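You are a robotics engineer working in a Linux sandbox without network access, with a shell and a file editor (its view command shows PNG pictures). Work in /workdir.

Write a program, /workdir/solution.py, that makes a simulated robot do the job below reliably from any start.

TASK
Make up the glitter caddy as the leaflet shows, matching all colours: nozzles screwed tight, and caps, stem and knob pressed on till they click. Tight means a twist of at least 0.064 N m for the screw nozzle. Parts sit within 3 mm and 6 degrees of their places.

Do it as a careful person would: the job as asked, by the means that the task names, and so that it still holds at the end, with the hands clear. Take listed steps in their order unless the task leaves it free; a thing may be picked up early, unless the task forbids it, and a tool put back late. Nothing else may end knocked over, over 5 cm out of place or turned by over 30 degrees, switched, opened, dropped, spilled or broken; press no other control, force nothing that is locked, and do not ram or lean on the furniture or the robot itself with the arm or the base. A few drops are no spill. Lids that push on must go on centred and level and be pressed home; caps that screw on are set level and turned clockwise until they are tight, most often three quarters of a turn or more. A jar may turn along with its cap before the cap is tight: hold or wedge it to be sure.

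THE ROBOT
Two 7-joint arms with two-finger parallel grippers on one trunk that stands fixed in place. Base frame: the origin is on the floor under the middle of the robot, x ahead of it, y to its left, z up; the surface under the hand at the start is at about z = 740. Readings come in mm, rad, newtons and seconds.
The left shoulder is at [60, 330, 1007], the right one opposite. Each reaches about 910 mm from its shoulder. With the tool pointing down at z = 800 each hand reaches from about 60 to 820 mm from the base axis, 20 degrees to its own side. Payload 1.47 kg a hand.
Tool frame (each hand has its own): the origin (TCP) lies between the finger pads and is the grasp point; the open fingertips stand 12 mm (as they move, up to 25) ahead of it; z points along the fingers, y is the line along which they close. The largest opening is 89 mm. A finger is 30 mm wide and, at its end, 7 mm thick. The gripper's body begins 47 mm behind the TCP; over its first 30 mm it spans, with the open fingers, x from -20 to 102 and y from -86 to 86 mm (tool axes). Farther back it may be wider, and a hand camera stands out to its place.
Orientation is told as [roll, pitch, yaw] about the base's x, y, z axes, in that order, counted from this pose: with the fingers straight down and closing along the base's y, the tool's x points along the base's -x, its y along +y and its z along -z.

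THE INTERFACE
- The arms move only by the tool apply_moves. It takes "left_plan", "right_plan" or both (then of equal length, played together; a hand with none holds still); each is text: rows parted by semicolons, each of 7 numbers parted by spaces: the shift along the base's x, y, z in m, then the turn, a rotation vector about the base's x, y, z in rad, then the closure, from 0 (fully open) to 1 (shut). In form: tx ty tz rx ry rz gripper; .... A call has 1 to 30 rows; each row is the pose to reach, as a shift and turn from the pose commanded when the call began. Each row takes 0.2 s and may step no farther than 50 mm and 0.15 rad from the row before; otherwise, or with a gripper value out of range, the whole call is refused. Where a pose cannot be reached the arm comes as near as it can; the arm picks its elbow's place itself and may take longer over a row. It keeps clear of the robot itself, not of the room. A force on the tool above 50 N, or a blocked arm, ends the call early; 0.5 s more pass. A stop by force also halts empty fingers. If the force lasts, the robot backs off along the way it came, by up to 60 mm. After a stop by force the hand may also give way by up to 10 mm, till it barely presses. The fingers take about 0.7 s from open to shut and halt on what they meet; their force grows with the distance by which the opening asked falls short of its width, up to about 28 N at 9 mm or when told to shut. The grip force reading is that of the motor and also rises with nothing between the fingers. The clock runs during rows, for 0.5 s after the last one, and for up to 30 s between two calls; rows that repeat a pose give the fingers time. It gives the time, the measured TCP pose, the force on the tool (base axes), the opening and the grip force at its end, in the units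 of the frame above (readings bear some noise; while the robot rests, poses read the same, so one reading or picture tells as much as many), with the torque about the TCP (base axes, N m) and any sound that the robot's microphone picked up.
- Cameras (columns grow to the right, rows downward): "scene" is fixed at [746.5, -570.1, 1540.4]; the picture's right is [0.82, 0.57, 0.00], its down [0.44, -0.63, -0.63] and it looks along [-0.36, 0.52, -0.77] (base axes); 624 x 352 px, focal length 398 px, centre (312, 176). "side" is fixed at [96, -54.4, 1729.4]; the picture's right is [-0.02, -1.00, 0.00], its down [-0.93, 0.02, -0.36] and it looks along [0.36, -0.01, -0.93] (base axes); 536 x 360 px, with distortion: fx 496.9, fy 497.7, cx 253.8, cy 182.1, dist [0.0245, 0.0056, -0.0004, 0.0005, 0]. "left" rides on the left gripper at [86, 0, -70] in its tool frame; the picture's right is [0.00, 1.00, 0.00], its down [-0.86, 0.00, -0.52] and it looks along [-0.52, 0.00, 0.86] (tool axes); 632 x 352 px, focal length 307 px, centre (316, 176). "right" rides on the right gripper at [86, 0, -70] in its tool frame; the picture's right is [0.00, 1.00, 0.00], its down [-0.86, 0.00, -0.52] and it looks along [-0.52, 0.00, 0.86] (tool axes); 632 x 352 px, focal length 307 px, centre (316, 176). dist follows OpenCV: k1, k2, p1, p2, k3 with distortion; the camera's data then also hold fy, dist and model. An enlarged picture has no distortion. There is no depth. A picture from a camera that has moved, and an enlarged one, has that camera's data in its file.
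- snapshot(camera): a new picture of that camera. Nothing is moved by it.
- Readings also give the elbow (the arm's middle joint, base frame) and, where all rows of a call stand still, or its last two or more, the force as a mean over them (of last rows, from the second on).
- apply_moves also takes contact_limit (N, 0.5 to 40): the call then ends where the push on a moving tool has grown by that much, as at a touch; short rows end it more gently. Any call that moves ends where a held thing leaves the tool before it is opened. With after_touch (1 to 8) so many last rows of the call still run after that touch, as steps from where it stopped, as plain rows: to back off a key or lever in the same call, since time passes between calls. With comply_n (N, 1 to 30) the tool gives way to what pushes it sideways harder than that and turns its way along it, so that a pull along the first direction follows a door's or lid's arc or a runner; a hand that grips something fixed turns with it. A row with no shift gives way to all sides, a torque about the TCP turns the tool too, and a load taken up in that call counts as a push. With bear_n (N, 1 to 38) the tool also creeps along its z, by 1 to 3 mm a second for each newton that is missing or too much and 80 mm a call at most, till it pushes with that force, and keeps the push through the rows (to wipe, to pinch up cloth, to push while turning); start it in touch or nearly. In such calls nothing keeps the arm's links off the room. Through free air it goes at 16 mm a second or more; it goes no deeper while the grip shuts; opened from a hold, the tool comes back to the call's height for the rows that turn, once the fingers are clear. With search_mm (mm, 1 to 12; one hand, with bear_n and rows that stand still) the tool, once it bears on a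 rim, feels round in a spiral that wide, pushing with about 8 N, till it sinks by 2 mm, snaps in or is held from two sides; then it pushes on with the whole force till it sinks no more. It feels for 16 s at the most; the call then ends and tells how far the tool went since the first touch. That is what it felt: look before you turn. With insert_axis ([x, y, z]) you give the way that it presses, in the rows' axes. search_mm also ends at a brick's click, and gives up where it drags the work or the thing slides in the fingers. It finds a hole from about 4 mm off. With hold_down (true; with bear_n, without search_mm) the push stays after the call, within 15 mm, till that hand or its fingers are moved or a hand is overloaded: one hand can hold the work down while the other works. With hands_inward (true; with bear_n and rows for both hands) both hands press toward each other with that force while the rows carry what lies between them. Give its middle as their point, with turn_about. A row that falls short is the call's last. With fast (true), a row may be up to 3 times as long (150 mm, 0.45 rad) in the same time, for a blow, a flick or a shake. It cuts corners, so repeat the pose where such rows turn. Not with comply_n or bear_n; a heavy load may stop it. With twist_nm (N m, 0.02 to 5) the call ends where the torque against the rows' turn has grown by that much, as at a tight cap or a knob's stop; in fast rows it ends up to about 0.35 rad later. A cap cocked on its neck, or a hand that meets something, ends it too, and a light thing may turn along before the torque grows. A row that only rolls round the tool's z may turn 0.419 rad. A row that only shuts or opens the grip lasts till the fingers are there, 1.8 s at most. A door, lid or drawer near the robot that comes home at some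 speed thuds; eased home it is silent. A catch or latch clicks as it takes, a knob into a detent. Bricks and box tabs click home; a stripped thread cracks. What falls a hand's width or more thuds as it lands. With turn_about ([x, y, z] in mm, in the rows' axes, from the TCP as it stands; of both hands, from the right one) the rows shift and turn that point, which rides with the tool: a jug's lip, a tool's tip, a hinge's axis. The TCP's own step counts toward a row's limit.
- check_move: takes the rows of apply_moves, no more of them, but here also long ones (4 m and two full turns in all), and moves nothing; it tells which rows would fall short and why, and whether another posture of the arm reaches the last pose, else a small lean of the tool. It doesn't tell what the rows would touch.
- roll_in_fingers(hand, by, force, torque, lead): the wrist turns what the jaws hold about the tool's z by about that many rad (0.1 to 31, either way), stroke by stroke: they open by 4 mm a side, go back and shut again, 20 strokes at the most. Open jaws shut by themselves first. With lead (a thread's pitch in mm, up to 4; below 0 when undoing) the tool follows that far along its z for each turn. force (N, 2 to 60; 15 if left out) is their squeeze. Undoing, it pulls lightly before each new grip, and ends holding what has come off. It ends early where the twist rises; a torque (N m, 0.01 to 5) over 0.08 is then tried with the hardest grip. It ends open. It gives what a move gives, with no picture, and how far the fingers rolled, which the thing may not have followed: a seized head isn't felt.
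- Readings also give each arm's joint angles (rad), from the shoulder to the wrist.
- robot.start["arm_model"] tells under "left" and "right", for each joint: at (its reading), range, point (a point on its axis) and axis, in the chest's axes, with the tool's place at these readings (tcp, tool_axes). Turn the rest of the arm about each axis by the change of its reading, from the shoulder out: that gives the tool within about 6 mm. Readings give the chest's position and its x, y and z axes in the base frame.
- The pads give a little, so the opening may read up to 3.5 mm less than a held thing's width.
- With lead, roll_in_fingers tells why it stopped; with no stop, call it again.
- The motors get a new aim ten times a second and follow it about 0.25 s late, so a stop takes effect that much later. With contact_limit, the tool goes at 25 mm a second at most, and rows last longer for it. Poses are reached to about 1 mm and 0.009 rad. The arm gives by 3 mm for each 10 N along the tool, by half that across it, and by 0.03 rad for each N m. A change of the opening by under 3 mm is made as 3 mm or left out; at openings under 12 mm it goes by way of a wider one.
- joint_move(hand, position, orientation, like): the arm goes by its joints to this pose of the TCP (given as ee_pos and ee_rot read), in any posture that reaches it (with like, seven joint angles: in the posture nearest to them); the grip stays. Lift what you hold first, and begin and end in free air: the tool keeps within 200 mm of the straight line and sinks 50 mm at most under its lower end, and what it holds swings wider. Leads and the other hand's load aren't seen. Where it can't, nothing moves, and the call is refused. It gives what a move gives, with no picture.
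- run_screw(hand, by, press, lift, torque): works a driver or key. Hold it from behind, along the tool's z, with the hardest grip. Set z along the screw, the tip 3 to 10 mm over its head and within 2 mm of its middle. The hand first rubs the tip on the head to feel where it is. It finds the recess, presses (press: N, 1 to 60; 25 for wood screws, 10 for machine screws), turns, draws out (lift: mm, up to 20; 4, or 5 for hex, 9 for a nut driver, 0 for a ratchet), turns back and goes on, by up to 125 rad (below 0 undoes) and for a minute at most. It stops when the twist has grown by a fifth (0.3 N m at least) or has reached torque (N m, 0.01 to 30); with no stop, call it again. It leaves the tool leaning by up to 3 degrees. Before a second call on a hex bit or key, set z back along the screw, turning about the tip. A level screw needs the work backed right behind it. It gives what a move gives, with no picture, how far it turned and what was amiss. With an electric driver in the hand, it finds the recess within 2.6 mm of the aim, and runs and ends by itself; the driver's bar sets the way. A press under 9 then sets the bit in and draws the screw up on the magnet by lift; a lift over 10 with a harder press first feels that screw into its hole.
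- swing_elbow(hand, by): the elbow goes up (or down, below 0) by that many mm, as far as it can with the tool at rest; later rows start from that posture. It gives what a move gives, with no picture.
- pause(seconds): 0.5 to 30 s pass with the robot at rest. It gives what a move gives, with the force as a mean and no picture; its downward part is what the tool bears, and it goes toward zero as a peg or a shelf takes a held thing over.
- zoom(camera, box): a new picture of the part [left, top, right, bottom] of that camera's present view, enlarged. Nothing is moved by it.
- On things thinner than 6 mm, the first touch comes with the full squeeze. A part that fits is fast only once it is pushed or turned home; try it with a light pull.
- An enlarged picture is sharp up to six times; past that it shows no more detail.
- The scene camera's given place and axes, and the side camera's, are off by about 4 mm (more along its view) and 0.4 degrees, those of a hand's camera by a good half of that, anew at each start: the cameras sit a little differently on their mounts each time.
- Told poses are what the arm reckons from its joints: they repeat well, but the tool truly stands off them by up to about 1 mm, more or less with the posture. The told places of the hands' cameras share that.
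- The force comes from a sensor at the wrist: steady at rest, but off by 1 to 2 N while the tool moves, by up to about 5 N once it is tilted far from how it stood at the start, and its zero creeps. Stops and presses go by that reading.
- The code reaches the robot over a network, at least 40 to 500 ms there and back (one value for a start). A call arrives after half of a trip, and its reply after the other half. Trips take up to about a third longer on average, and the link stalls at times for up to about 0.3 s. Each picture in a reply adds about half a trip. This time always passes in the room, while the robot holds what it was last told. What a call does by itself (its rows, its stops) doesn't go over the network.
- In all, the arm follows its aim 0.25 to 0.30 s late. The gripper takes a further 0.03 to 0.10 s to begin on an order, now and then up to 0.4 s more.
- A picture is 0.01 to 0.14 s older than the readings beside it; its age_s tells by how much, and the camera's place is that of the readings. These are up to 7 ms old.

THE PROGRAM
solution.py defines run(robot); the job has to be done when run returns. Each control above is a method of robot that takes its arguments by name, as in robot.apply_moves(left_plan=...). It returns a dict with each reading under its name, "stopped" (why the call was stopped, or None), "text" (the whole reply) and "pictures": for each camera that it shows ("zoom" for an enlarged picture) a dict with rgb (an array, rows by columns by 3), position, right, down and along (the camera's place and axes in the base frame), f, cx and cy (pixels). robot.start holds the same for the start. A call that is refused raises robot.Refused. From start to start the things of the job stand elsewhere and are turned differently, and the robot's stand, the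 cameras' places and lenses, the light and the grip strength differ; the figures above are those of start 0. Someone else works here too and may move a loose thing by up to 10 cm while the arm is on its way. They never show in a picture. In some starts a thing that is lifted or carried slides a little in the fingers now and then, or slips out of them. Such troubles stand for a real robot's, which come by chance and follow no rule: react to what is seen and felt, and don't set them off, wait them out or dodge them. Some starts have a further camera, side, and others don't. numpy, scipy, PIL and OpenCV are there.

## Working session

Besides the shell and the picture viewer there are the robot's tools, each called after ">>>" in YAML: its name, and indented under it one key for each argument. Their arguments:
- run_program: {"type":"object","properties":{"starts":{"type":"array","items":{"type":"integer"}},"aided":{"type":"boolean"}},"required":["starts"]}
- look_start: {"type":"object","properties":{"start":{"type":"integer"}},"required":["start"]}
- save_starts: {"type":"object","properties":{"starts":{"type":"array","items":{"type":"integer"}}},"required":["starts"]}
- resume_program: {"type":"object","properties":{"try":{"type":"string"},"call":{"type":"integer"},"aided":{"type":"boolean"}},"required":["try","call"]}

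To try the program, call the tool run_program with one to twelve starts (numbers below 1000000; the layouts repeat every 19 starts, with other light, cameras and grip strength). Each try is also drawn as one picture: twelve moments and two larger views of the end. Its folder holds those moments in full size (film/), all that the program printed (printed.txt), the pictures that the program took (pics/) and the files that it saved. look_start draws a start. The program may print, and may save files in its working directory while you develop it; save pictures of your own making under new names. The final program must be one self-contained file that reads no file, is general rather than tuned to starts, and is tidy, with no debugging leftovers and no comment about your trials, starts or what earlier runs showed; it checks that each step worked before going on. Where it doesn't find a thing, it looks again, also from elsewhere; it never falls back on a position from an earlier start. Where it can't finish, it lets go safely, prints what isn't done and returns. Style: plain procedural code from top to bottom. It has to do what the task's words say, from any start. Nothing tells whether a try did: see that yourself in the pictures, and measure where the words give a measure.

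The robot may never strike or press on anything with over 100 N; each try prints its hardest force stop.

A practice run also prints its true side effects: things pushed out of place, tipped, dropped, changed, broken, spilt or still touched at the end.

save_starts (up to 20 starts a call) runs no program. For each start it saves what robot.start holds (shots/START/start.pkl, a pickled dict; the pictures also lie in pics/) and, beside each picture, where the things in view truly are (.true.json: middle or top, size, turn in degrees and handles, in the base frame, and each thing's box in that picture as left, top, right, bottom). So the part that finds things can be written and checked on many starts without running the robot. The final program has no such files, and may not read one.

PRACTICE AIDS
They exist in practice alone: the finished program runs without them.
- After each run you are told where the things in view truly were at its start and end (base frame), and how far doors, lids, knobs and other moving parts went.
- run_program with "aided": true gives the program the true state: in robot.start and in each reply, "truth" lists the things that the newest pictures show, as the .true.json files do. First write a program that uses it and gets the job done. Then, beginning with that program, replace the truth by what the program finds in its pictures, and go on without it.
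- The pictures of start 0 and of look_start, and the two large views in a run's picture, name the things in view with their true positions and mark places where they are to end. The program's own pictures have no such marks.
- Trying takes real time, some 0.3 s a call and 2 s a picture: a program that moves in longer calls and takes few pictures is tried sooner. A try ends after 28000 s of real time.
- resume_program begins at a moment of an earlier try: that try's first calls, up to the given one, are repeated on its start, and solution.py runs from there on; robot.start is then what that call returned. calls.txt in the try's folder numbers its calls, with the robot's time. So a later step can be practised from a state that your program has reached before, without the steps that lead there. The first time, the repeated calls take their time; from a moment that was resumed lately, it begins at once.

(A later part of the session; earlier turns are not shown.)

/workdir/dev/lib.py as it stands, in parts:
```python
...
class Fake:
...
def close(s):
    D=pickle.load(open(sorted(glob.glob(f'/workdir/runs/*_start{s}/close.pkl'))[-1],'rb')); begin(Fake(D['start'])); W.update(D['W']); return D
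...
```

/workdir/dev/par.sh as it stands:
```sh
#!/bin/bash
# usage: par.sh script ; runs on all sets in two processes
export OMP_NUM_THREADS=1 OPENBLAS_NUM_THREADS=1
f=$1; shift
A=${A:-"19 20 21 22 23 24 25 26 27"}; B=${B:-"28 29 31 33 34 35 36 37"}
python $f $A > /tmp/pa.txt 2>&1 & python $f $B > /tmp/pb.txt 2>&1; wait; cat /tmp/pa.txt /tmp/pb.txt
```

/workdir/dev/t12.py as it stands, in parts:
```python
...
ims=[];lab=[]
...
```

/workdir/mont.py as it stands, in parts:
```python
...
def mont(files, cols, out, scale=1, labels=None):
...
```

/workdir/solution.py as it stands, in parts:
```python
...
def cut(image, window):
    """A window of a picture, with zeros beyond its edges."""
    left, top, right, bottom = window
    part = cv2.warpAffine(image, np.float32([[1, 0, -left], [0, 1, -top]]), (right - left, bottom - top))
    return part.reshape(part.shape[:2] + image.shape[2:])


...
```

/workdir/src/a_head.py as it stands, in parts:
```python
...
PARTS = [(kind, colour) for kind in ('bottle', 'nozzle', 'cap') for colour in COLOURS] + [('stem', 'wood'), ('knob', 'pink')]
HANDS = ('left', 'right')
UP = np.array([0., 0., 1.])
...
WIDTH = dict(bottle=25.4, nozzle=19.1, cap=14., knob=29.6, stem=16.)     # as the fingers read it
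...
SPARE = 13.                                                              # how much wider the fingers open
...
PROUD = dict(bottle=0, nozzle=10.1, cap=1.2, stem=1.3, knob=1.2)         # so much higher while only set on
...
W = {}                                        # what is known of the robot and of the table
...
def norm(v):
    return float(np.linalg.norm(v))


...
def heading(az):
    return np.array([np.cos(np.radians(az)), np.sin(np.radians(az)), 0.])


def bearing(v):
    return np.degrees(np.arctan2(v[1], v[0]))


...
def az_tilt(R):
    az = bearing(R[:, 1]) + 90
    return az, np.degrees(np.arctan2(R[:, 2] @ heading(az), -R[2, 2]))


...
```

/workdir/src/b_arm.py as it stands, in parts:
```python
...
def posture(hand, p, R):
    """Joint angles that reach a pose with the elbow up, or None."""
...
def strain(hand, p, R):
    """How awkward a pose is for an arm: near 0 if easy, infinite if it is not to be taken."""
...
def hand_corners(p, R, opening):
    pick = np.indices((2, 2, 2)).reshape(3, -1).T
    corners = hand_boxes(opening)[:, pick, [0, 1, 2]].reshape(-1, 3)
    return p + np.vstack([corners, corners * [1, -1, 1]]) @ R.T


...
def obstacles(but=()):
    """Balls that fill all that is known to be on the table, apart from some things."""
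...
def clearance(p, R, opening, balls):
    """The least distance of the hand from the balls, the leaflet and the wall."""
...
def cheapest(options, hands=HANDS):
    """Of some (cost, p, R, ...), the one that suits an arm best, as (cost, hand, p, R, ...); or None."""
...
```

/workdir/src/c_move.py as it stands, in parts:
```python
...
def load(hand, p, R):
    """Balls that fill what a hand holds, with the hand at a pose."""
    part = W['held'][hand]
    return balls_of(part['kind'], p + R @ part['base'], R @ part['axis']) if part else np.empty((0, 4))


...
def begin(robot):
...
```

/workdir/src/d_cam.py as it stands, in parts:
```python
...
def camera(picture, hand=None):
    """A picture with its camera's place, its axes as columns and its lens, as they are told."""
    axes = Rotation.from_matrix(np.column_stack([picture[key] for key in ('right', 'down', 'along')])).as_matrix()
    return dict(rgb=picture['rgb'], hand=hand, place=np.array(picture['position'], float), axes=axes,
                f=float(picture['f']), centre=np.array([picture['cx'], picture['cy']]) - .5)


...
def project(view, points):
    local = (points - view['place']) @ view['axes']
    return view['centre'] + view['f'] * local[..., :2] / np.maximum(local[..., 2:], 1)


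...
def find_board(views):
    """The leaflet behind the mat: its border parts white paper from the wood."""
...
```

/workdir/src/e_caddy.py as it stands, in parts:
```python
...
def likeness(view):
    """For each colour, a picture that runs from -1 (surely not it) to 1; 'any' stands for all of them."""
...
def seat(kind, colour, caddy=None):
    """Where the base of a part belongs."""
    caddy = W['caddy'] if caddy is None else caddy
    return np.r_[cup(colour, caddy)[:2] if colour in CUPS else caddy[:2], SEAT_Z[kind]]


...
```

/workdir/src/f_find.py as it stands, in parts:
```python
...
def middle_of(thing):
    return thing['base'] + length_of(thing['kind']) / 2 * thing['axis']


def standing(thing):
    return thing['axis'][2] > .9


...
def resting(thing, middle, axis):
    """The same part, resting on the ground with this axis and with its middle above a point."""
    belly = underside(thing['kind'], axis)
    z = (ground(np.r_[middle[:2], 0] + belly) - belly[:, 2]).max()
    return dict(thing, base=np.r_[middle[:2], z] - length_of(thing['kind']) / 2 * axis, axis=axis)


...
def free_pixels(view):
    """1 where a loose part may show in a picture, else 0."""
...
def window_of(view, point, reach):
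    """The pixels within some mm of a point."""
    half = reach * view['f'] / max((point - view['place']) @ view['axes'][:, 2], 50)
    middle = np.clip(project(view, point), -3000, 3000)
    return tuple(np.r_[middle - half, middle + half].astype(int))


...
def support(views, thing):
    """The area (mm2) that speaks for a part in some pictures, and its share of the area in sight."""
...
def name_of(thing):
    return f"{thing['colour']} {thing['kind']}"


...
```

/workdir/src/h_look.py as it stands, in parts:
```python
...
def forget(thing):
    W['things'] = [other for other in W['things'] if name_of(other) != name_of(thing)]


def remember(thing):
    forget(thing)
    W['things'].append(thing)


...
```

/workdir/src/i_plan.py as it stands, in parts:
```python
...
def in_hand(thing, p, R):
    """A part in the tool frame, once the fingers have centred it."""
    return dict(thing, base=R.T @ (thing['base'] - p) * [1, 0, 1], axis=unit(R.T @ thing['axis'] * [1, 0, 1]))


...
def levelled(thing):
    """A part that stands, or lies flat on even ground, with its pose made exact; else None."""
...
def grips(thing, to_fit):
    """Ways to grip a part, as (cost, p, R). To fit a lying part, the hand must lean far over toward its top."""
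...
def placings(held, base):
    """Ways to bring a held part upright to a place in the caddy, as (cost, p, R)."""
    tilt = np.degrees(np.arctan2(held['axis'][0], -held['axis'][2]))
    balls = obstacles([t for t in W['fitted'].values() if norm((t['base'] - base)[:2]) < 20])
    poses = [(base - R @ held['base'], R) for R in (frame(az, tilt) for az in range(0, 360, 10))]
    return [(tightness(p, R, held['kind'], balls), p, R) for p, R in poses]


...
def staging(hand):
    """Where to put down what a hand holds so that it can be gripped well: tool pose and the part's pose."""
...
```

View /workdir/v/a.png

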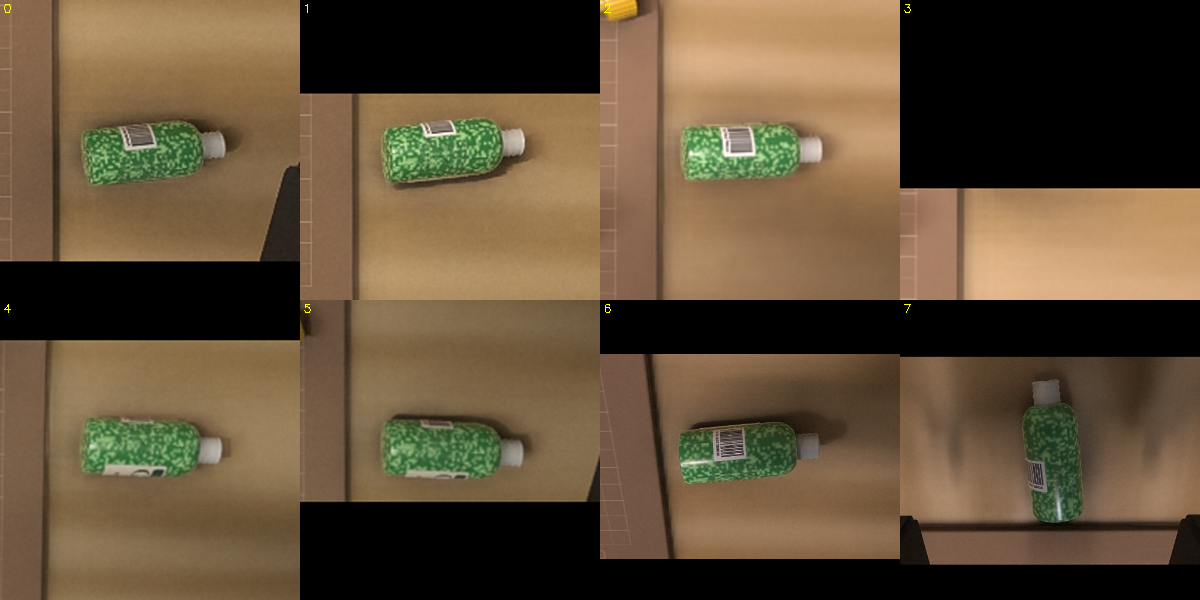

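```bash
cd /workdir; cat > /tmp/a.py <<'E'
exec(open('/workdir/dev/lib.py').read())
D=close(45)
L=pickle.load(open('dev/lay45.pkl','rb'))
for t in L['W']['things']:
    if t['kind']=='bottle': print(name_of(t),middle_of(t),t['axis'])
V=[v for v in D['log'] if v['name']=='tile']
for v in V: print([x['centre'] for x in v['truth'] if 'bottle' in x['name']])
E
python /tmp/a.py
cat > dev/t19.py <<'E'
exec(open('/workdir/dev/lib.py').read())
import time
def layout(s):
    L=pickle.load(open(f'/workdir/dev/lay{s}.pkl','rb')); begin(Fake(L['start'])); W.update(L['W']); W['parked']=dict.fromkeys(HANDS,False)
def setpose(h,p,R):
    W['now']=dict(W['now']); W['now'][h+'_ee_pos']=p; W['now'][h+'_ee_rot']=Rotation.from_matrix(R*[-1,1,-1]).as_euler('xyz')
if __name__=='__main__':
  for s in [int(a) for a in sys.argv[1:]]:
    layout(s); out=[]; t0=time.time()
    for kind,colour in PARTS:
        t=[t for t in W['things'] if name_of(t)==f'{colour} {kind}'][0]; tag=colour[:2]+kind[0].upper()
        for n in range(3):
            level=levelled(t)
            if level: remember(level); t=level
            plan=level and cheapest(grips(t,True))
            if plan and plan[0]<2.5:
                held=in_hand(t,*plan[2:]); forget(t); base=seat(kind,colour)+PROUD[kind]*UP
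                pl=cheapest(placings(held,base),[plan[1]])
                tag+=f' D{plan[0]:.1f}/'+(f'{pl[0]:.1f}' if pl else 'NOPLACE!!')
                break
            plan=cheapest(grips(t,False))
            if not plan: tag+=f' NOGRIP!!{middle_of(t).round()}{t["axis"][2]:.2f}'; forget(t); break
            h=plan[1]; setpose(h,*plan[2:]); W['held'][h]=dict(in_hand(t,*plan[2:]),stood=standing(t)); forget(t)
            try: p,R,t=staging(h)
            except Trouble: tag+=' NOSTAGE!!'; break
            drop=(p+R@W['held'][h]['base']-t['base'])[2]
            tag+=f' r{plan[0]:.1f}'+(f'(drop{drop:.0f})' if drop>1 else ''); W['held'][h]=None; remember(t)
        W['fitted'][kind,colour]=dict(kind=kind,colour=colour,base=seat(kind,colour),axis=UP); out.append(tag)
    print(s,'%.0fs'%(time.time()-t0),' | '.join(out),flush=True)
E
timeout 560 dev/par.sh dev/t19.py
```

```text
red bottle [588.   130.   762.33] [0.93 0.   0.36]
green bottle [ 325.   -233.    760.67] [ 0.25 -0.92  0.29]
purple bottle [544.  397.  777.5] [0. 0. 1.]
blue bottle [549.   47.  777.5] [0. 0. 1.]
white bottle [634.67 337.5  752.6 ] [1. 0. 0.]
yellow bottle [552.  240.  777.5] [0. 0. 1.]
[[588.0, 130.0, 762.0], [552.0, 240.0, 777.0], [323.0, -235.0, 752.0], [549.0, 47.0, 777.0], [544.0, 397.0, 777.0], [526.0, -187.0, 777.0]]
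[[588.0, 130.0, 762.0], [552.0, 240.0, 777.0], [323.0, -235.0, 752.0], [549.0, 47.0, 777.0], [544.0, 397.0, 777.0], [526.0, -187.0, 777.0]]
[[588.0, 130.0, 762.0], [552.0, 240.0, 777.0], [323.0, -235.0, 752.0], [549.0, 47.0, 777.0], [544.0, 397.0, 777.0], [526.0, -187.0, 777.0]]
[[588.0, 130.0, 762.0], [552.0, 240.0, 777.0], [323.0, -235.0, 752.0], [549.0, 47.0, 777.0], [544.0, 397.0, 777.0], [526.0, -187.0, 777.0]]
[[588.0, 130.0, 762.0], [552.0, 240.0, 777.0], [323.0, -235.0, 752.0], [549.0, 47.0, 777.0], [544.0, 397.0, 777.0], [526.0, -187.0, 777.0]]
[[588.0, 130.0, 762.0], [552.0, 240.0, 777.0], [323.0, -235.0, 752.0], [549.0, 47.0, 777.0], [544.0, 397.0, 777.0], [526.0, -187.0, 777.0]]
[[588.0, 130.0, 762.0], [552.0, 240.0, 777.0], [323.0, -235.0, 752.0], [549.0, 47.0, 777.0], [544.0, 397.0, 777.0], [526.0, -187.0, 777.0]]
[[588.0, 130.0, 762.0], [552.0, 240.0, 777.0], [323.0, -235.0, 752.0], [549.0, 47.0, 777.0], [544.0, 397.0, 777.0], [526.0, -187.0, 777.0]]
[[588.0, 130.0, 762.0], [552.0, 240.0, 777.0], [323.0, -235.0, 752.0], [549.0, 47.0, 777.0], [544.0, 397.0, 777.0], [526.0, -187.0, 777.0]]
19 49s grB D0.1/0.2 | yeB r1.1(drop1) D0.4/0.1 | reB D0.1/0.2 | whB D0.4/0.2 | puB D0.2/0.2 | blB D0.1/0.2 | grN D0.4/0.0 | yeN r0.3 D0.1/0.1 | reN D1.3/0.1 | whN NOGRIP!![293.  28. 756.]0.00 | puN r3.3 D0.3/0.0 | blN r0.4 D0.1/0.2 | grC r0.4 D0.9/0.1 | yeC r0.4 D0.9/0.0 | reC r0.3 D0.9/0.0 | whC r0.2 D0.8/0.1 | puC r0.1 D1.0/0.0 | blC r0.7 D1.1/0.2 | woS D0.0/0.0 | piK D0.7/0.0
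20 61s grB D0.4/0.2 | yeB r2.4 D0.8/1.1 | reB r1.5(drop2) D0.4/1.2 | whB D0.1/0.3 | puB D0.2/0.3 | blB r1.7(drop1) D0.4/0.5 | grN NOGRIP!![257. 257. 756.]0.00 | yeN D1.0/0.2 | reN r2.3 D0.5/0.0 | whN r0.6 D0.5/0.1 | puN r0.3 D0.3/0.0 | blN r0.2 D0.2/0.2 | grC NOGRIP!![314. 133. 754.]0.00 | yeC r1.4 D1.4/0.0 | reC NOGRIP!![ 453. -207.  748.]0.00 | whC r1.5 D1.4/0.0 | puC r0.1 D1.1/0.1 | blC r0.4 D1.4/0.1 | woS D0.6/0.0 | piK D0.8/0.3
21 54s grB D0.9/0.3 | yeB D0.1/0.2 | reB D0.1/0.3 | whB D0.1/0.5 | puB D0.2/0.3 | blB D0.1/0.3 | grN r0.9 D0.4/0.0 | yeN D0.8/0.0 | reN r0.3 D0.4/0.0 | whN r0.9 D0.5/0.0 | puN D1.2/0.5 | blN D1.1/0.5 | grC r1.3 D1.3/0.1 | yeC D1.3/0.1 | reC r0.4 D1.1/0.1 | whC r0.3 D1.3/0.1 | puC r0.2 D0.9/0.0 | blC r1.9 D1.2/0.0 | woS D0.1/0.0 | piK D0.2/0.0
22 50s grB D0.1/0.2 | yeB D0.1/0.2 | reB r1.7(drop4) D0.7/0.2 | whB D0.1/0.5 | puB D0.1/0.3 | blB r1.4 D0.5/1.2 | grN D0.9/0.0 | yeN D1.9/0.0 | reN r0.2 D0.4/0.1 | whN r0.8 D0.4/0.0 | puN D0.3/0.5 | blN r1.0 D0.2/0.2 | grC r0.3 D1.3/0.1 | yeC r1.8 D1.2/0.1 | reC r0.0 D1.0/0.1 | whC D1.7/0.0 | puC r0.5 D1.0/0.3 | blC NOGRIP!![278. 261. 748.]0.00 | woS D0.2/0.0 | piK D0.3/0.0
23 60s grB D0.8/0.1 | yeB D0.0/0.4 | reB r1.4(drop2) D0.4/0.1 | whB D0.2/0.2 | puB D0.0/0.1 | blB D0.1/0.3 | grN D0.8/0.1 | yeN r0.4 D0.5/0.0 | reN r0.6 D0.1/0.0 | whN r0.1 D0.1/0.1 | puN r1.3 D0.6/0.3 | blN D2.3/0.5 | grC r0.4 D1.3/0.2 | yeC D2.1/0.2 | reC r0.3 D1.0/0.2 | whC r0.5 D1.0/0.0 | puC r0.5(drop4) D1.4/0.3 | blC r0.5 D1.4/0.1 | woS D0.0/0.0 | piK D0.2/0.0
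24 45s grB D0.3/0.3 | yeB D0.0/0.5 | reB r1.7 D0.8/0.3 | whB D0.1/0.2 | puB r0.2 D0.6/0.4 | blB D0.0/0.2 | grN D1.0/0.1 | yeN r0.2 D0.4/0.0 | reN r0.5 D0.4/0.1 | whN r0.7 D0.3/0.0 | puN NOGRIP!![ 265. -333.  750.]0.00 | blN r0.3 D0.4/0.3 | grC D2.2/0.0 | yeC r0.3 D1.0/0.1 | reC r0.6 D1.2/0.1 | whC D1.2/0.1 | puC r0.2 D1.2/0.1 | blC r0.2 D0.8/0.1 | woS D0.0/0.1 | piK D0.8/0.0
25 35s grB D0.1/0.2 | yeB D0.1/0.2 | reB D0.1/0.2 | whB D0.1/0.3 | puB D0.1/0.3 | blB D0.1/0.2 | grN D0.8/0.0 | yeN D0.9/0.1 | reN D0.7/0.1 | whN r0.4 D0.3/0.0 | puN r0.4 D0.6/0.4 | blN r0.5 D0.2/0.2 | grC r0.4 D1.0/0.0 | yeC r0.1 D1.1/0.1 | reC r0.2 D1.0/0.0 | whC NOGRIP!![423. 146. 754.]0.00 | puC r0.2 D1.0/0.1 | blC D1.1/0.1 | woS D0.0/0.0 | piK D0.5/0.0
26 36s grB r0.7(drop2) D0.4/0.2 | yeB D0.1/0.3 | reB r1.5(drop1) D0.5/0.1 | whB D0.0/0.8 | puB D0.1/0.4 | blB D0.0/0.4 | grN r1.4 D0.5/0.0 | yeN D1.1/0.1 | reN r0.2 D0.6/0.0 | whN r1.2 D0.5/0.0 | puN r0.3 D0.1/0.0 | blN r0.2 D0.1/0.3 | grC D1.9/0.1 | yeC r0.4 D1.4/0.0 | reC D1.3/0.0 | whC NOGRIP!![245. 227. 753.]-0.47 | puC r0.2 D1.1/0.4 | blC D1.7/0.4 | woS D0.6/0.0 | piK D0.3/0.4
27 46s grB r0.4(drop2) D0.4/0.0 | yeB D0.1/0.2 | reB D0.1/0.2 | whB D0.4/0.2 | puB D0.1/0.2 | blB r1.3(drop1) D0.5/0.2 | grN r1.1 D0.1/0.1 | yeN D0.6/0.4 | reN D0.7/0.1 | whN r2.0(drop27) D0.1/0.1 | puN D0.6/0.1 | blN D1.0/0.1 | grC r0.1 D0.9/0.1 | yeC r0.2 D0.8/0.2 | reC D1.2/0.1 | whC NOGRIP!![337. 141. 754.]0.00 | puC r0.8 D0.9/0.1 | blC r0.2 D0.8/0.1 | woS D0.0/0.0 | piK NOGRIP!![ 276. -275.  750.]1.00
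28 32s grB r0.3(drop2) D0.8/0.1 | yeB r0.2 D0.4/0.3 | reB D0.0/0.2 | whB D0.2/0.2 | puB D0.1/0.2 | blB D0.1/0.3 | grN D1.1/0.1 | yeN r0.2 D0.2/0.0 | reN r0.8 D0.6/0.1 | whN r0.6 D0.3/0.4 | puN r0.7 D0.2/0.1 | blN D0.8/0.5 | grC r0.2 D0.9/0.1 | yeC D1.4/0.1 | reC D1.8/0.1 | whC D1.9/0.1 | puC r1.1 D1.3/0.1 | blC D1.8/0.5 | woS D0.1/0.0 | piK D0.4/0.0
29 37s grB D0.1/0.4 | yeB D0.1/0.2 | reB D0.0/0.2 | whB D0.1/0.2 | puB D0.1/0.2 | blB D0.0/0.3 | grN r0.8 D0.2/0.2 | yeN r1.4 D0.1/0.1 | reN D1.9/0.1 | whN r0.4 D0.3/0.2 | puN r0.4 D0.2/0.2 | blN D2.3/1.6 | grC r1.5 D1.0/0.2 | yeC r0.1 D1.0/0.2 | reC r0.1 D0.9/0.0 | whC NOGRIP!![380. 139. 754.]0.00 | puC r0.4 D0.9/0.0 | blC D2.0/0.0 | woS D0.0/0.0 | piK D0.3/0.0
31 69s grB D0.2/0.3 | yeB D0.1/0.2 | reB r1.5(drop3) D0.1/0.1 | whB D0.6/0.1 | puB r0.2 D0.1/0.2 | blB r0.5 D0.1/1.2 | grN r0.7 D0.5/0.0 | yeN r0.7 D0.1/0.0 | reN r3.1 D0.4/0.2 | whN r0.4 D0.1/0.1 | puN r0.4 D0.2/0.0 | blN r0.8 D0.1/0.1 | grC D1.9/0.1 | yeC D2.1/0.0 | reC r0.9 D1.4/0.0 | whC r0.4 D0.9/0.0 | puC r0.1 D0.9/0.1 | blC r1.5 D1.0/0.1 | woS D0.0/0.0 | piK D1.3/0.0
33 64s grB D0.1/0.3 | yeB r0.8(drop2) D0.3/0.1 | reB r1.4(drop3) D0.4/0.2 | whB D0.6/0.1 | puB D0.2/0.2 | blB D0.1/0.3 | grN r0.4 D0.5/0.2 | yeN r1.0 D0.5/0.0 | reN r0.9 D0.1/0.1 | whN r0.3 D0.3/0.1 | puN r3.6 D0.5/0.3 | blN r0.3 D0.4/0.3 | grC NOGRIP!![ 267. -280.  754.]0.00 | yeC r0.4 D1.4/0.1 | reC r0.2 D1.1/0.2 | whC NOGRIP!![303. -63. 754.]0.00 | puC r2.4 D1.5/0.3 | blC r0.3 D1.4/0.2 | woS D0.0/0.0 | piK D1.0/0.0
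34 43s grB D0.3/0.2 | yeB D0.1/0.2 | reB D0.0/0.3 | whB D0.2/0.5 | puB D0.2/0.3 | blB D0.1/0.3 | grN D0.7/0.0 | yeN r0.2 D0.1/0.1 | reN D0.7/0.1 | whN r1.2 D0.4/0.0 | puN r0.3 D0.3/0.4 | blN D0.1/0.3 | grC NOGRIP!![330.  73. 754.]0.00 | yeC r1.0 D1.4/0.1 | reC r0.6 D0.9/0.0 | whC r1.3 D1.2/0.0 | puC r0.2 D1.2/0.4 | blC NOGRIP!![273. 301. 748.]0.00 | woS D0.1/0.0 | piK D0.1/0.0
35 59s grB D0.1/0.2 | yeB D0.2/0.3 | reB D0.0/0.2 | whB D0.4/0.2 | puB D0.1/0.3 | blB D0.1/0.3 | grN D0.9/0.0 | yeN r0.5 D0.1/0.1 | reN r0.6 D0.4/0.0 | whN r0.5 D0.5/0.0 | puN r1.5 D0.7/0.4 | blN r0.6 D0.5/0.5 | grC r0.3 D1.1/0.0 | yeC r2.9 D1.4/0.0 | reC r0.3 D1.0/0.0 | whC r0.2 D1.4/0.1 | puC D1.8/0.4 | blC r2.9 D1.2/0.5 | woS D0.3/0.1 | piK D0.4/0.0
36 36s grB D0.1/0.2 | yeB D0.1/0.2 | reB D0.1/0.2 | whB D0.1/0.6 | puB r0.2 D0.5/0.1 | blB D0.0/0.2 | grN r0.3 D0.2/0.1 | yeN r0.3 D0.1/0.1 | reN r0.4 D0.2/0.1 | whN D0.1/0.1 | puN D1.0/0.1 | blN r0.0 D0.1/0.2 | grC r0.3 D1.2/0.1 | yeC r0.2 D1.0/0.1 | reC r0.0 D0.9/0.1 | whC NOGRIP!![463. 189. 754.]0.00 | puC r0.2 D0.8/0.2 | blC D2.1/0.1 | woS D0.0/0.0 | piK D0.2/0.2
37 57s grB D0.2/0.2 | yeB r1.4 D0.3/0.2 | reB D0.1/0.2 | whB D0.1/0.2 | puB D0.1/0.3 | blB D0.1/0.2 | grN D1.2/0.1 | yeN r0.7 D0.1/0.1 | reN r0.8 D0.3/0.0 | whN r0.3 D0.1/0.1 | puN r0.6 D0.7/0.3 | blN r0.4 D0.1/0.3 | grC r0.6 D1.0/0.1 | yeC D1.8/0.0 | reC r0.3 D1.0/0.1 | whC r0.2 D0.8/0.1 | puC r0.3 D0.9/0.0 | blC r0.6 D1.0/0.2 | woS D0.0/0.0 | piK D0.8/0.0
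```

```bash
cd /workdir; cat > /tmp/a.py <<'E'
__name__='x'
exec(open('/workdir/dev/t19.py').read())
cases={19:['white nozzle'],20:['green nozzle','green cap','red cap'],22:['blue cap'],24:['purple nozzle'],25:['white cap'],26:['white cap'],27:['white cap','pink knob','white nozzle'],29:['white cap'],33:['green cap','white cap'],34:['green cap','blue cap'],36:['white cap']}
for s,names in cases.items():
  for nm in names:
    layout(s)
    for kind,colour in PARTS:
        t=[t for t in W['things'] if name_of(t)==f'{colour} {kind}'][0]
        if name_of(t)==nm: break
        forget(t); W['fitted'][kind,colour]=dict(kind=kind,colour=colour,base=seat(kind,colour),axis=UP)
    G=grips(t,False); balls=obstacles([t])
    fin=[g for g in G if g[0]<np.inf]
    print(s,nm,middle_of(t).round(),'az %.0f'%bearing(t['axis']),'mat',W['mat'][:2],'block',(W['block']-middle_of(t))[:2].round(),'caddy',(W['caddy'][:2]-middle_of(t)[:2]).round(),len(G),len(fin),'room %.1f'%max([clearance(g[1],g[2],WIDTH[t['kind']]+SPARE,balls) for g in G]+[-99]))
    for g in sorted(fin,key=lambda g:g[0])[:2]:
        for h in HANDS:
            q=posture(h,*g[1:]); print('     ',h,np.round(az_tilt(g[2])),q,strain(h,*g[1:]))
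print(W['arms']['left']['range'].T)
E
python /tmp/a.py
cat > /tmp/b.py <<'E'
exec(open('/workdir/dev/lib.py').read())
D=close(45); V=[v for v in D['log'] if v['name']=='tile']; ims=[]
for P in ([634,337,752],[526,-187,777]):
    P=np.array(P,float)
    for v in sorted(V,key=lambda v:norm(project(v,P)-(316,176)))[:3]:
        w=window_of(v,P,70); ims.append(cv2.resize(cut(v['rgb'][...,::-1].copy(),w),(200,200),interpolation=cv2.INTER_CUBIC)); ims.append(cv2.resize(cv2.cvtColor(np.uint8(cut((likeness(v)['white']+1)*127*free_pixels(v),w)),cv2.COLOR_GRAY2BGR),(200,200)))
print(W['board'], find_board(V))
for P,a in (([634.67,337.5,752],heading(0)),([526,-187,777],UP)): print(support(V,resting(dict(kind='bottle',colour='white'),np.array(P,float),a)))
mont(ims,6,'v/a.png')
E
python /tmp/b.py
```

```text
19 white nozzle [293.  28. 756.] az -150 mat [450. -14.] block [53.  0.] caddy [198. -44.] 34 0 room -6.2
20 green nozzle [257. 257. 756.] az -60 mat [400. 138.] block [ 35. -73.] caddy [ 177. -134.] 28 16 room 38.5
      left [120.   0.] None inf
      right [120.   0.] [ 1.26  0.75  0.    1.53  0.    0.86 -0.84] inf
      left [120.  12.] [ 0.4  -0.36  0.03  3.02 -0.18  0.65  2.68] inf
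      right [120.  12.] [ 1.18  0.67  0.04  1.71  0.23  0.64 -1.06] inf
20 green cap [314. 133. 754.] az -45 mat [400. 138.] block [-22.  51.] caddy [120. -10.] 12 0 room -3.0
20 red cap [ 453. -207.  748.] az 30 mat [400. 138.] block [-161.  391.] caddy [-19. 330.] 4 4 room 60.9
      left [30. 12.] [ 1.03  0.9  -0.04  1.29 -0.22  0.96  1.66] inf
      right [30. 12.] [ 0.28  0.13  0.04  2.65  0.25  0.15 -0.44] inf
      left [210. -12.] [ 1.03  0.9  -0.04  1.29 -0.22  0.96 -1.48] inf
      right [210. -12.] [0.28 0.13 0.04 2.65 0.25 0.15 2.7 ] inf
22 blue cap [278. 261. 748.] az -90 mat [448.  90.] block [  62. -127.] caddy [ 212. -170.] 0 0 room -99.0
24 purple nozzle [ 265. -333.  750.] az 105 mat [448. -62.] block [ 79. 317.] caddy [225. 272.] 15 15 room 29.0
      left [105.   0.] None inf
      right [105.   0.] None inf
      left [-75.   0.] [ 1.27  1.08  0.    0.94  0.    1.12 -0.04] inf
      right [-75.   0.] None inf
25 white cap [423. 146. 754.] az 120 mat [504.  38.] block [-23. -62.] caddy [ 121. -105.] 12 0 room -1.2
26 white cap [245. 227. 753.] az -75 mat [400. 138.] block [ 51. -43.] caddy [195. -88.] 45 30 room 13.7
      left [105.   0.] None inf
      right [105.   0.] [ 1.26  0.65  0.    1.7  -0.    0.79 -0.58] inf
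      left [105. -12.] None inf
      right [105. -12.] [ 1.3   0.78 -0.01  1.44 -0.11  1.1  -0.48] inf
27 white cap [337. 141. 754.] az -165 mat [450.  46.] block [  7. -49.] caddy [ 156. -113.] 12 0 room -11.0
27 pink knob [ 276. -275.  750.] az 0 mat [450.  46.] block [ 68. 367.] caddy [216. 302.] 54 54 room 256.6
      left [135. -12.] [ 1.28  0.7  -0.03  1.7  -0.14  0.56 -2.56] inf
      right [135. -12.] None inf
      left [150. -12.] [ 1.3   0.72 -0.04  1.66 -0.2   0.62 -2.24] inf
      right [150. -12.] None inf
27 white nozzle [259. 218. 748.] az 90 mat [450.  46.] block [  85. -126.] caddy [ 234. -190.] 40 40 room 72.5
      left [ 90. -24.] None inf
      right [ 90. -24.] [ 1.28  0.95 -0.01  1.16 -0.11  1.43 -0.27] inf
      left [270.  24.] None inf
      right [270.  24.] [ 1.28  0.95 -0.01  1.16 -0.11  1.43  2.88] inf
29 white cap [380. 139. 754.] az -15 mat [450.  40.] block [-34. -53.] caddy [122. -87.] 12 0 room -3.5
33 green cap [ 267. -280.  754.] az 75 mat [402. -52.] block [ 29. 272.] caddy [175. 228.] 12 12 room 68.0
      left [75.  0.] [1.25 0.83 0.   1.39 0.   0.92 2.56] inf
      right [75.  0.] None inf
      left [255.   0.] [ 1.25  0.83  0.    1.39  0.    0.92 -0.59] inf
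      right [255.   0.] None inf
33 white cap [303. -63. 754.] az -90 mat [402. -52.] block [-7. 55.] caddy [139.  11.] 12 0 room 1.3
34 green cap [330.  73. 754.] az 150 mat [450.  90.] block [14. 61.] caddy [161.  16.] 12 0 room -1.5
34 blue cap [273. 301. 748.] az -90 mat [450.  90.] block [  71. -167.] caddy [ 218. -212.] 0 0 room -99.0
36 white cap [463. 189. 754.] az 135 mat [550.  90.] block [-19. -55.] caddy [ 156. -110.] 12 0 room -5.6
[[-3.05 -2.02 -3.05 -0.05 -3.05 -1.66 -3.05]
 [ 3.05  2.06  3.05  3.16  3.05  3.11  3.05]]
(array([606., 124., 742.]), array([[ 0.02,  0.5 , -0.87],
       [-1.  ,  0.01, -0.02],
       [ 0.  ,  0.87,  0.5 ]])) (array([606., 124., 742.]), array([[ 0.02,  0.5 , -0.87],
       [-1.  ,  0.01, -0.02],
       [ 0.  ,  0.87,  0.5 ]]))
(np.float64(580.2028328880788), np.float64(0.6745077756257111))
(np.float64(448.65728189825967), np.float64(0.6579202908838029))
```

View /workdir/v/a.png

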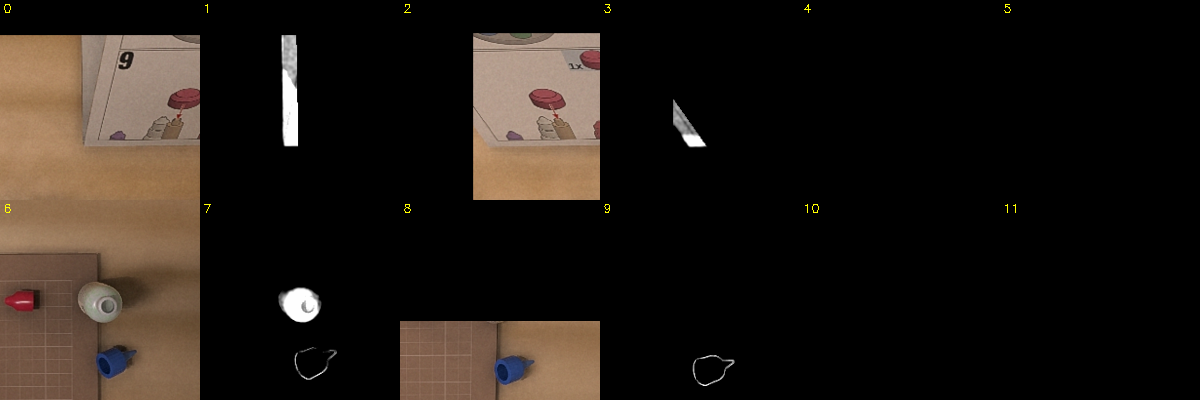

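```bash
cd /workdir; cat > /tmp/a.py <<'E'
exec(open('/workdir/dev/lib.py').read())
for f in sorted(glob.glob('dev/lay*.pkl'),key=lambda f:(int(f[7:-4])%19,f)):
    L=pickle.load(open(f,'rb'))['W']; print(int(f[7:-4])%19,f[7:-4],L['mat'][:2],(L['board'][0]-L['mat'])[:2],'yaw %.0f'%(bearing(L['board'][1][:,0])+90),(L['block']-L['mat'])[:2],(L['caddy'][:2]-L['mat'][:2]).round())
E
python /tmp/a.py; ls runs/019_start0 runs/019_start0/pics | head -40
```

```text
0 19 [450. -14.] [208.  -4.] yaw 1 [-104.   42.] [41. -2.]
0 38 [450. -18.] [206.   8.] yaw 1 [-104.   46.] [40.  2.]
1 20 [400. 138.] [208.   0.] yaw 0 [-108.   46.] [ 34. -15.]
1 39 [400. 140.] [208.  -4.] yaw 0 [-104.   44.] [ 36. -17.]
2 21 [450.  88.] [204. -36.] yaw 2 [-106.   46.] [41.  2.]
2 40 [450.  88.] [204. -36.] yaw 2 [-104.   48.] [40.  2.]
3 22 [448.  90.] [210. -52.] yaw -1 [-108.   44.] [42.  1.]
4 23 [400. -58.] [210. -28.] yaw 1 [-106.   42.] [40. -2.]
5 24 [448. -62.] [218.  -8.] yaw 5 [-104.   46.] [42.  1.]
6 25 [504.  38.] [204.  56.] yaw -1 [-104.   46.] [40.  2.]
6 44 [506.  40.] [202.  56.] yaw -1 [-106.   46.] [39.  1.]
7 26 [400. 138.] [206.   8.] yaw 1 [-104.   46.] [40.  1.]
7 45 [400. 140.] [206. -16.] yaw 1 [-104.   46.] [40.  1.]
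8 27 [450.  46.] [218. -16.] yaw 3 [-106.   46.] [ 43. -18.]
9 28 [400.  40.] [ 200. -100.] yaw 2 [-106.   46.] [40.  0.]
10 29 [450.  40.] [218.  36.] yaw 0 [-104.   46.] [52. 12.]
11 49 [550. 190.] [212.   0.] yaw 2 [-104.   44.] [40.  1.]
12 31 [400. -12.] [216. -56.] yaw 2 [-104.   46.] [40.  2.]
13 51 [502. 140.] [212. -16.] yaw 2 [-106.   44.] [38. -0.]
14 33 [402. -52.] [206. -16.] yaw 0 [-106.   44.] [40.  0.]
15 34 [450.  90.] [216.  -8.] yaw 1 [-106.   44.] [41. -1.]
15 53 [450.  90.] [216.  -4.] yaw 1 [-104.   44.] [40. -0.]
16 35 [402.  80.] [210. -12.] yaw 0 [-104.   46.] [42. -1.]
17 36 [550.  90.] [202. -16.] yaw -6 [-106.   44.] [ 69. -11.]
17 55 [550.  90.] [202. -12.] yaw -6 [-104.   44.] [ 69. -12.]
18 37 [472.  -2.] [236.  -8.] yaw 0 [-106.   44.] [27. 14.]
18 56 [472.   0.] [236.  -4.] yaw 0 [-104.   42.] [28. 11.]
runs/019_start0:
calls.txt
film
film.png
log.pkl
pics
printed.txt
solution.py

runs/019_start0/pics:
245_zoom.json
245_zoom.png
253_zoom.json
253_zoom.png
260_zoom.json
260_zoom.png
262_zoom.json
262_zoom.png
264_zoom.json
264_zoom.png
267_zoom.json
267_zoom.png
286_zoom.json
286_zoom.png
293_zoom.json
293_zoom.png
```

```bash
cd /workdir; cat > /tmp/a.py <<'E'
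exec(open('/workdir/dev/lib.py').read())
L=pickle.load(open('runs/019_start0/log.pkl','rb')); M=pickle.load(open('dev/mounts.pkl','rb'))
print([(c['name'],c['width']) for c in L])
ims=[]
for nm in ('stem','stem gripped'):
    c=[c for c in L if c['name']==nm][0]; v=camera(c,'left'); p,R=c['tool']; im=cv2.resize(v['rgb'][...,::-1],None,fx=1.0,fy=1.0); im=np.uint8(255*(im/255.)**.5)
    C=hand_corners(p,R,c['width']).reshape(2,-1,8,3)[:1,:4].reshape(-1,8,3)
    for box,col in zip(C,[(0,255,0),(0,255,255),(0,0,255),(255,0,0)]):
        u=project(v,box[4:]); cv2.polylines(im,[cv2.convexHull(u.astype(np.int32))],True,col,1)
    ims.append(im)
mont(ims,2,'v/a.png')
E
python /tmp/a.py
```

```text
[('gripped', 14.0), ('pre', 30.0), ('over', 14.0), ('on', 14.0), ('released', 27.3), ('before press', 14.0), ('pressed', 14.0), ('done', 88.5)]Traceback (most recent call last):
  File "/tmp/a.py", line 6, in <module>
    c=[c for c in L if c['name']==nm][0]; v=camera(c,'left'); p,R=c['tool']; im=cv2.resize(v['rgb'][...,::-1],None,fx=1.0,fy=1.0); im=np.uint8(255*(im/255.)**.5)
      ~~~~~~~~~~~~~~~~~~~~~~~~~~~~~~~^^^
IndexError: list index out of range
```

View /workdir/v/a.png

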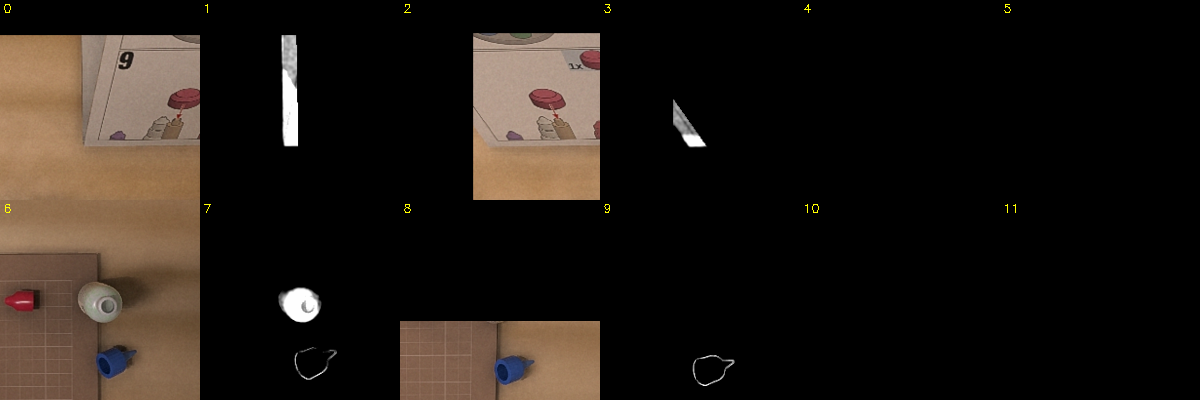

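```bash
cd /workdir; sed -i "s/('stem','stem gripped')/('pre','before press')/" /tmp/a.py; python /tmp/a.py
```

```text
[('gripped', 14.0), ('pre', 30.0), ('over', 14.0), ('on', 14.0), ('released', 27.3), ('before press', 14.0), ('pressed', 14.0), ('done', 88.5)]
```

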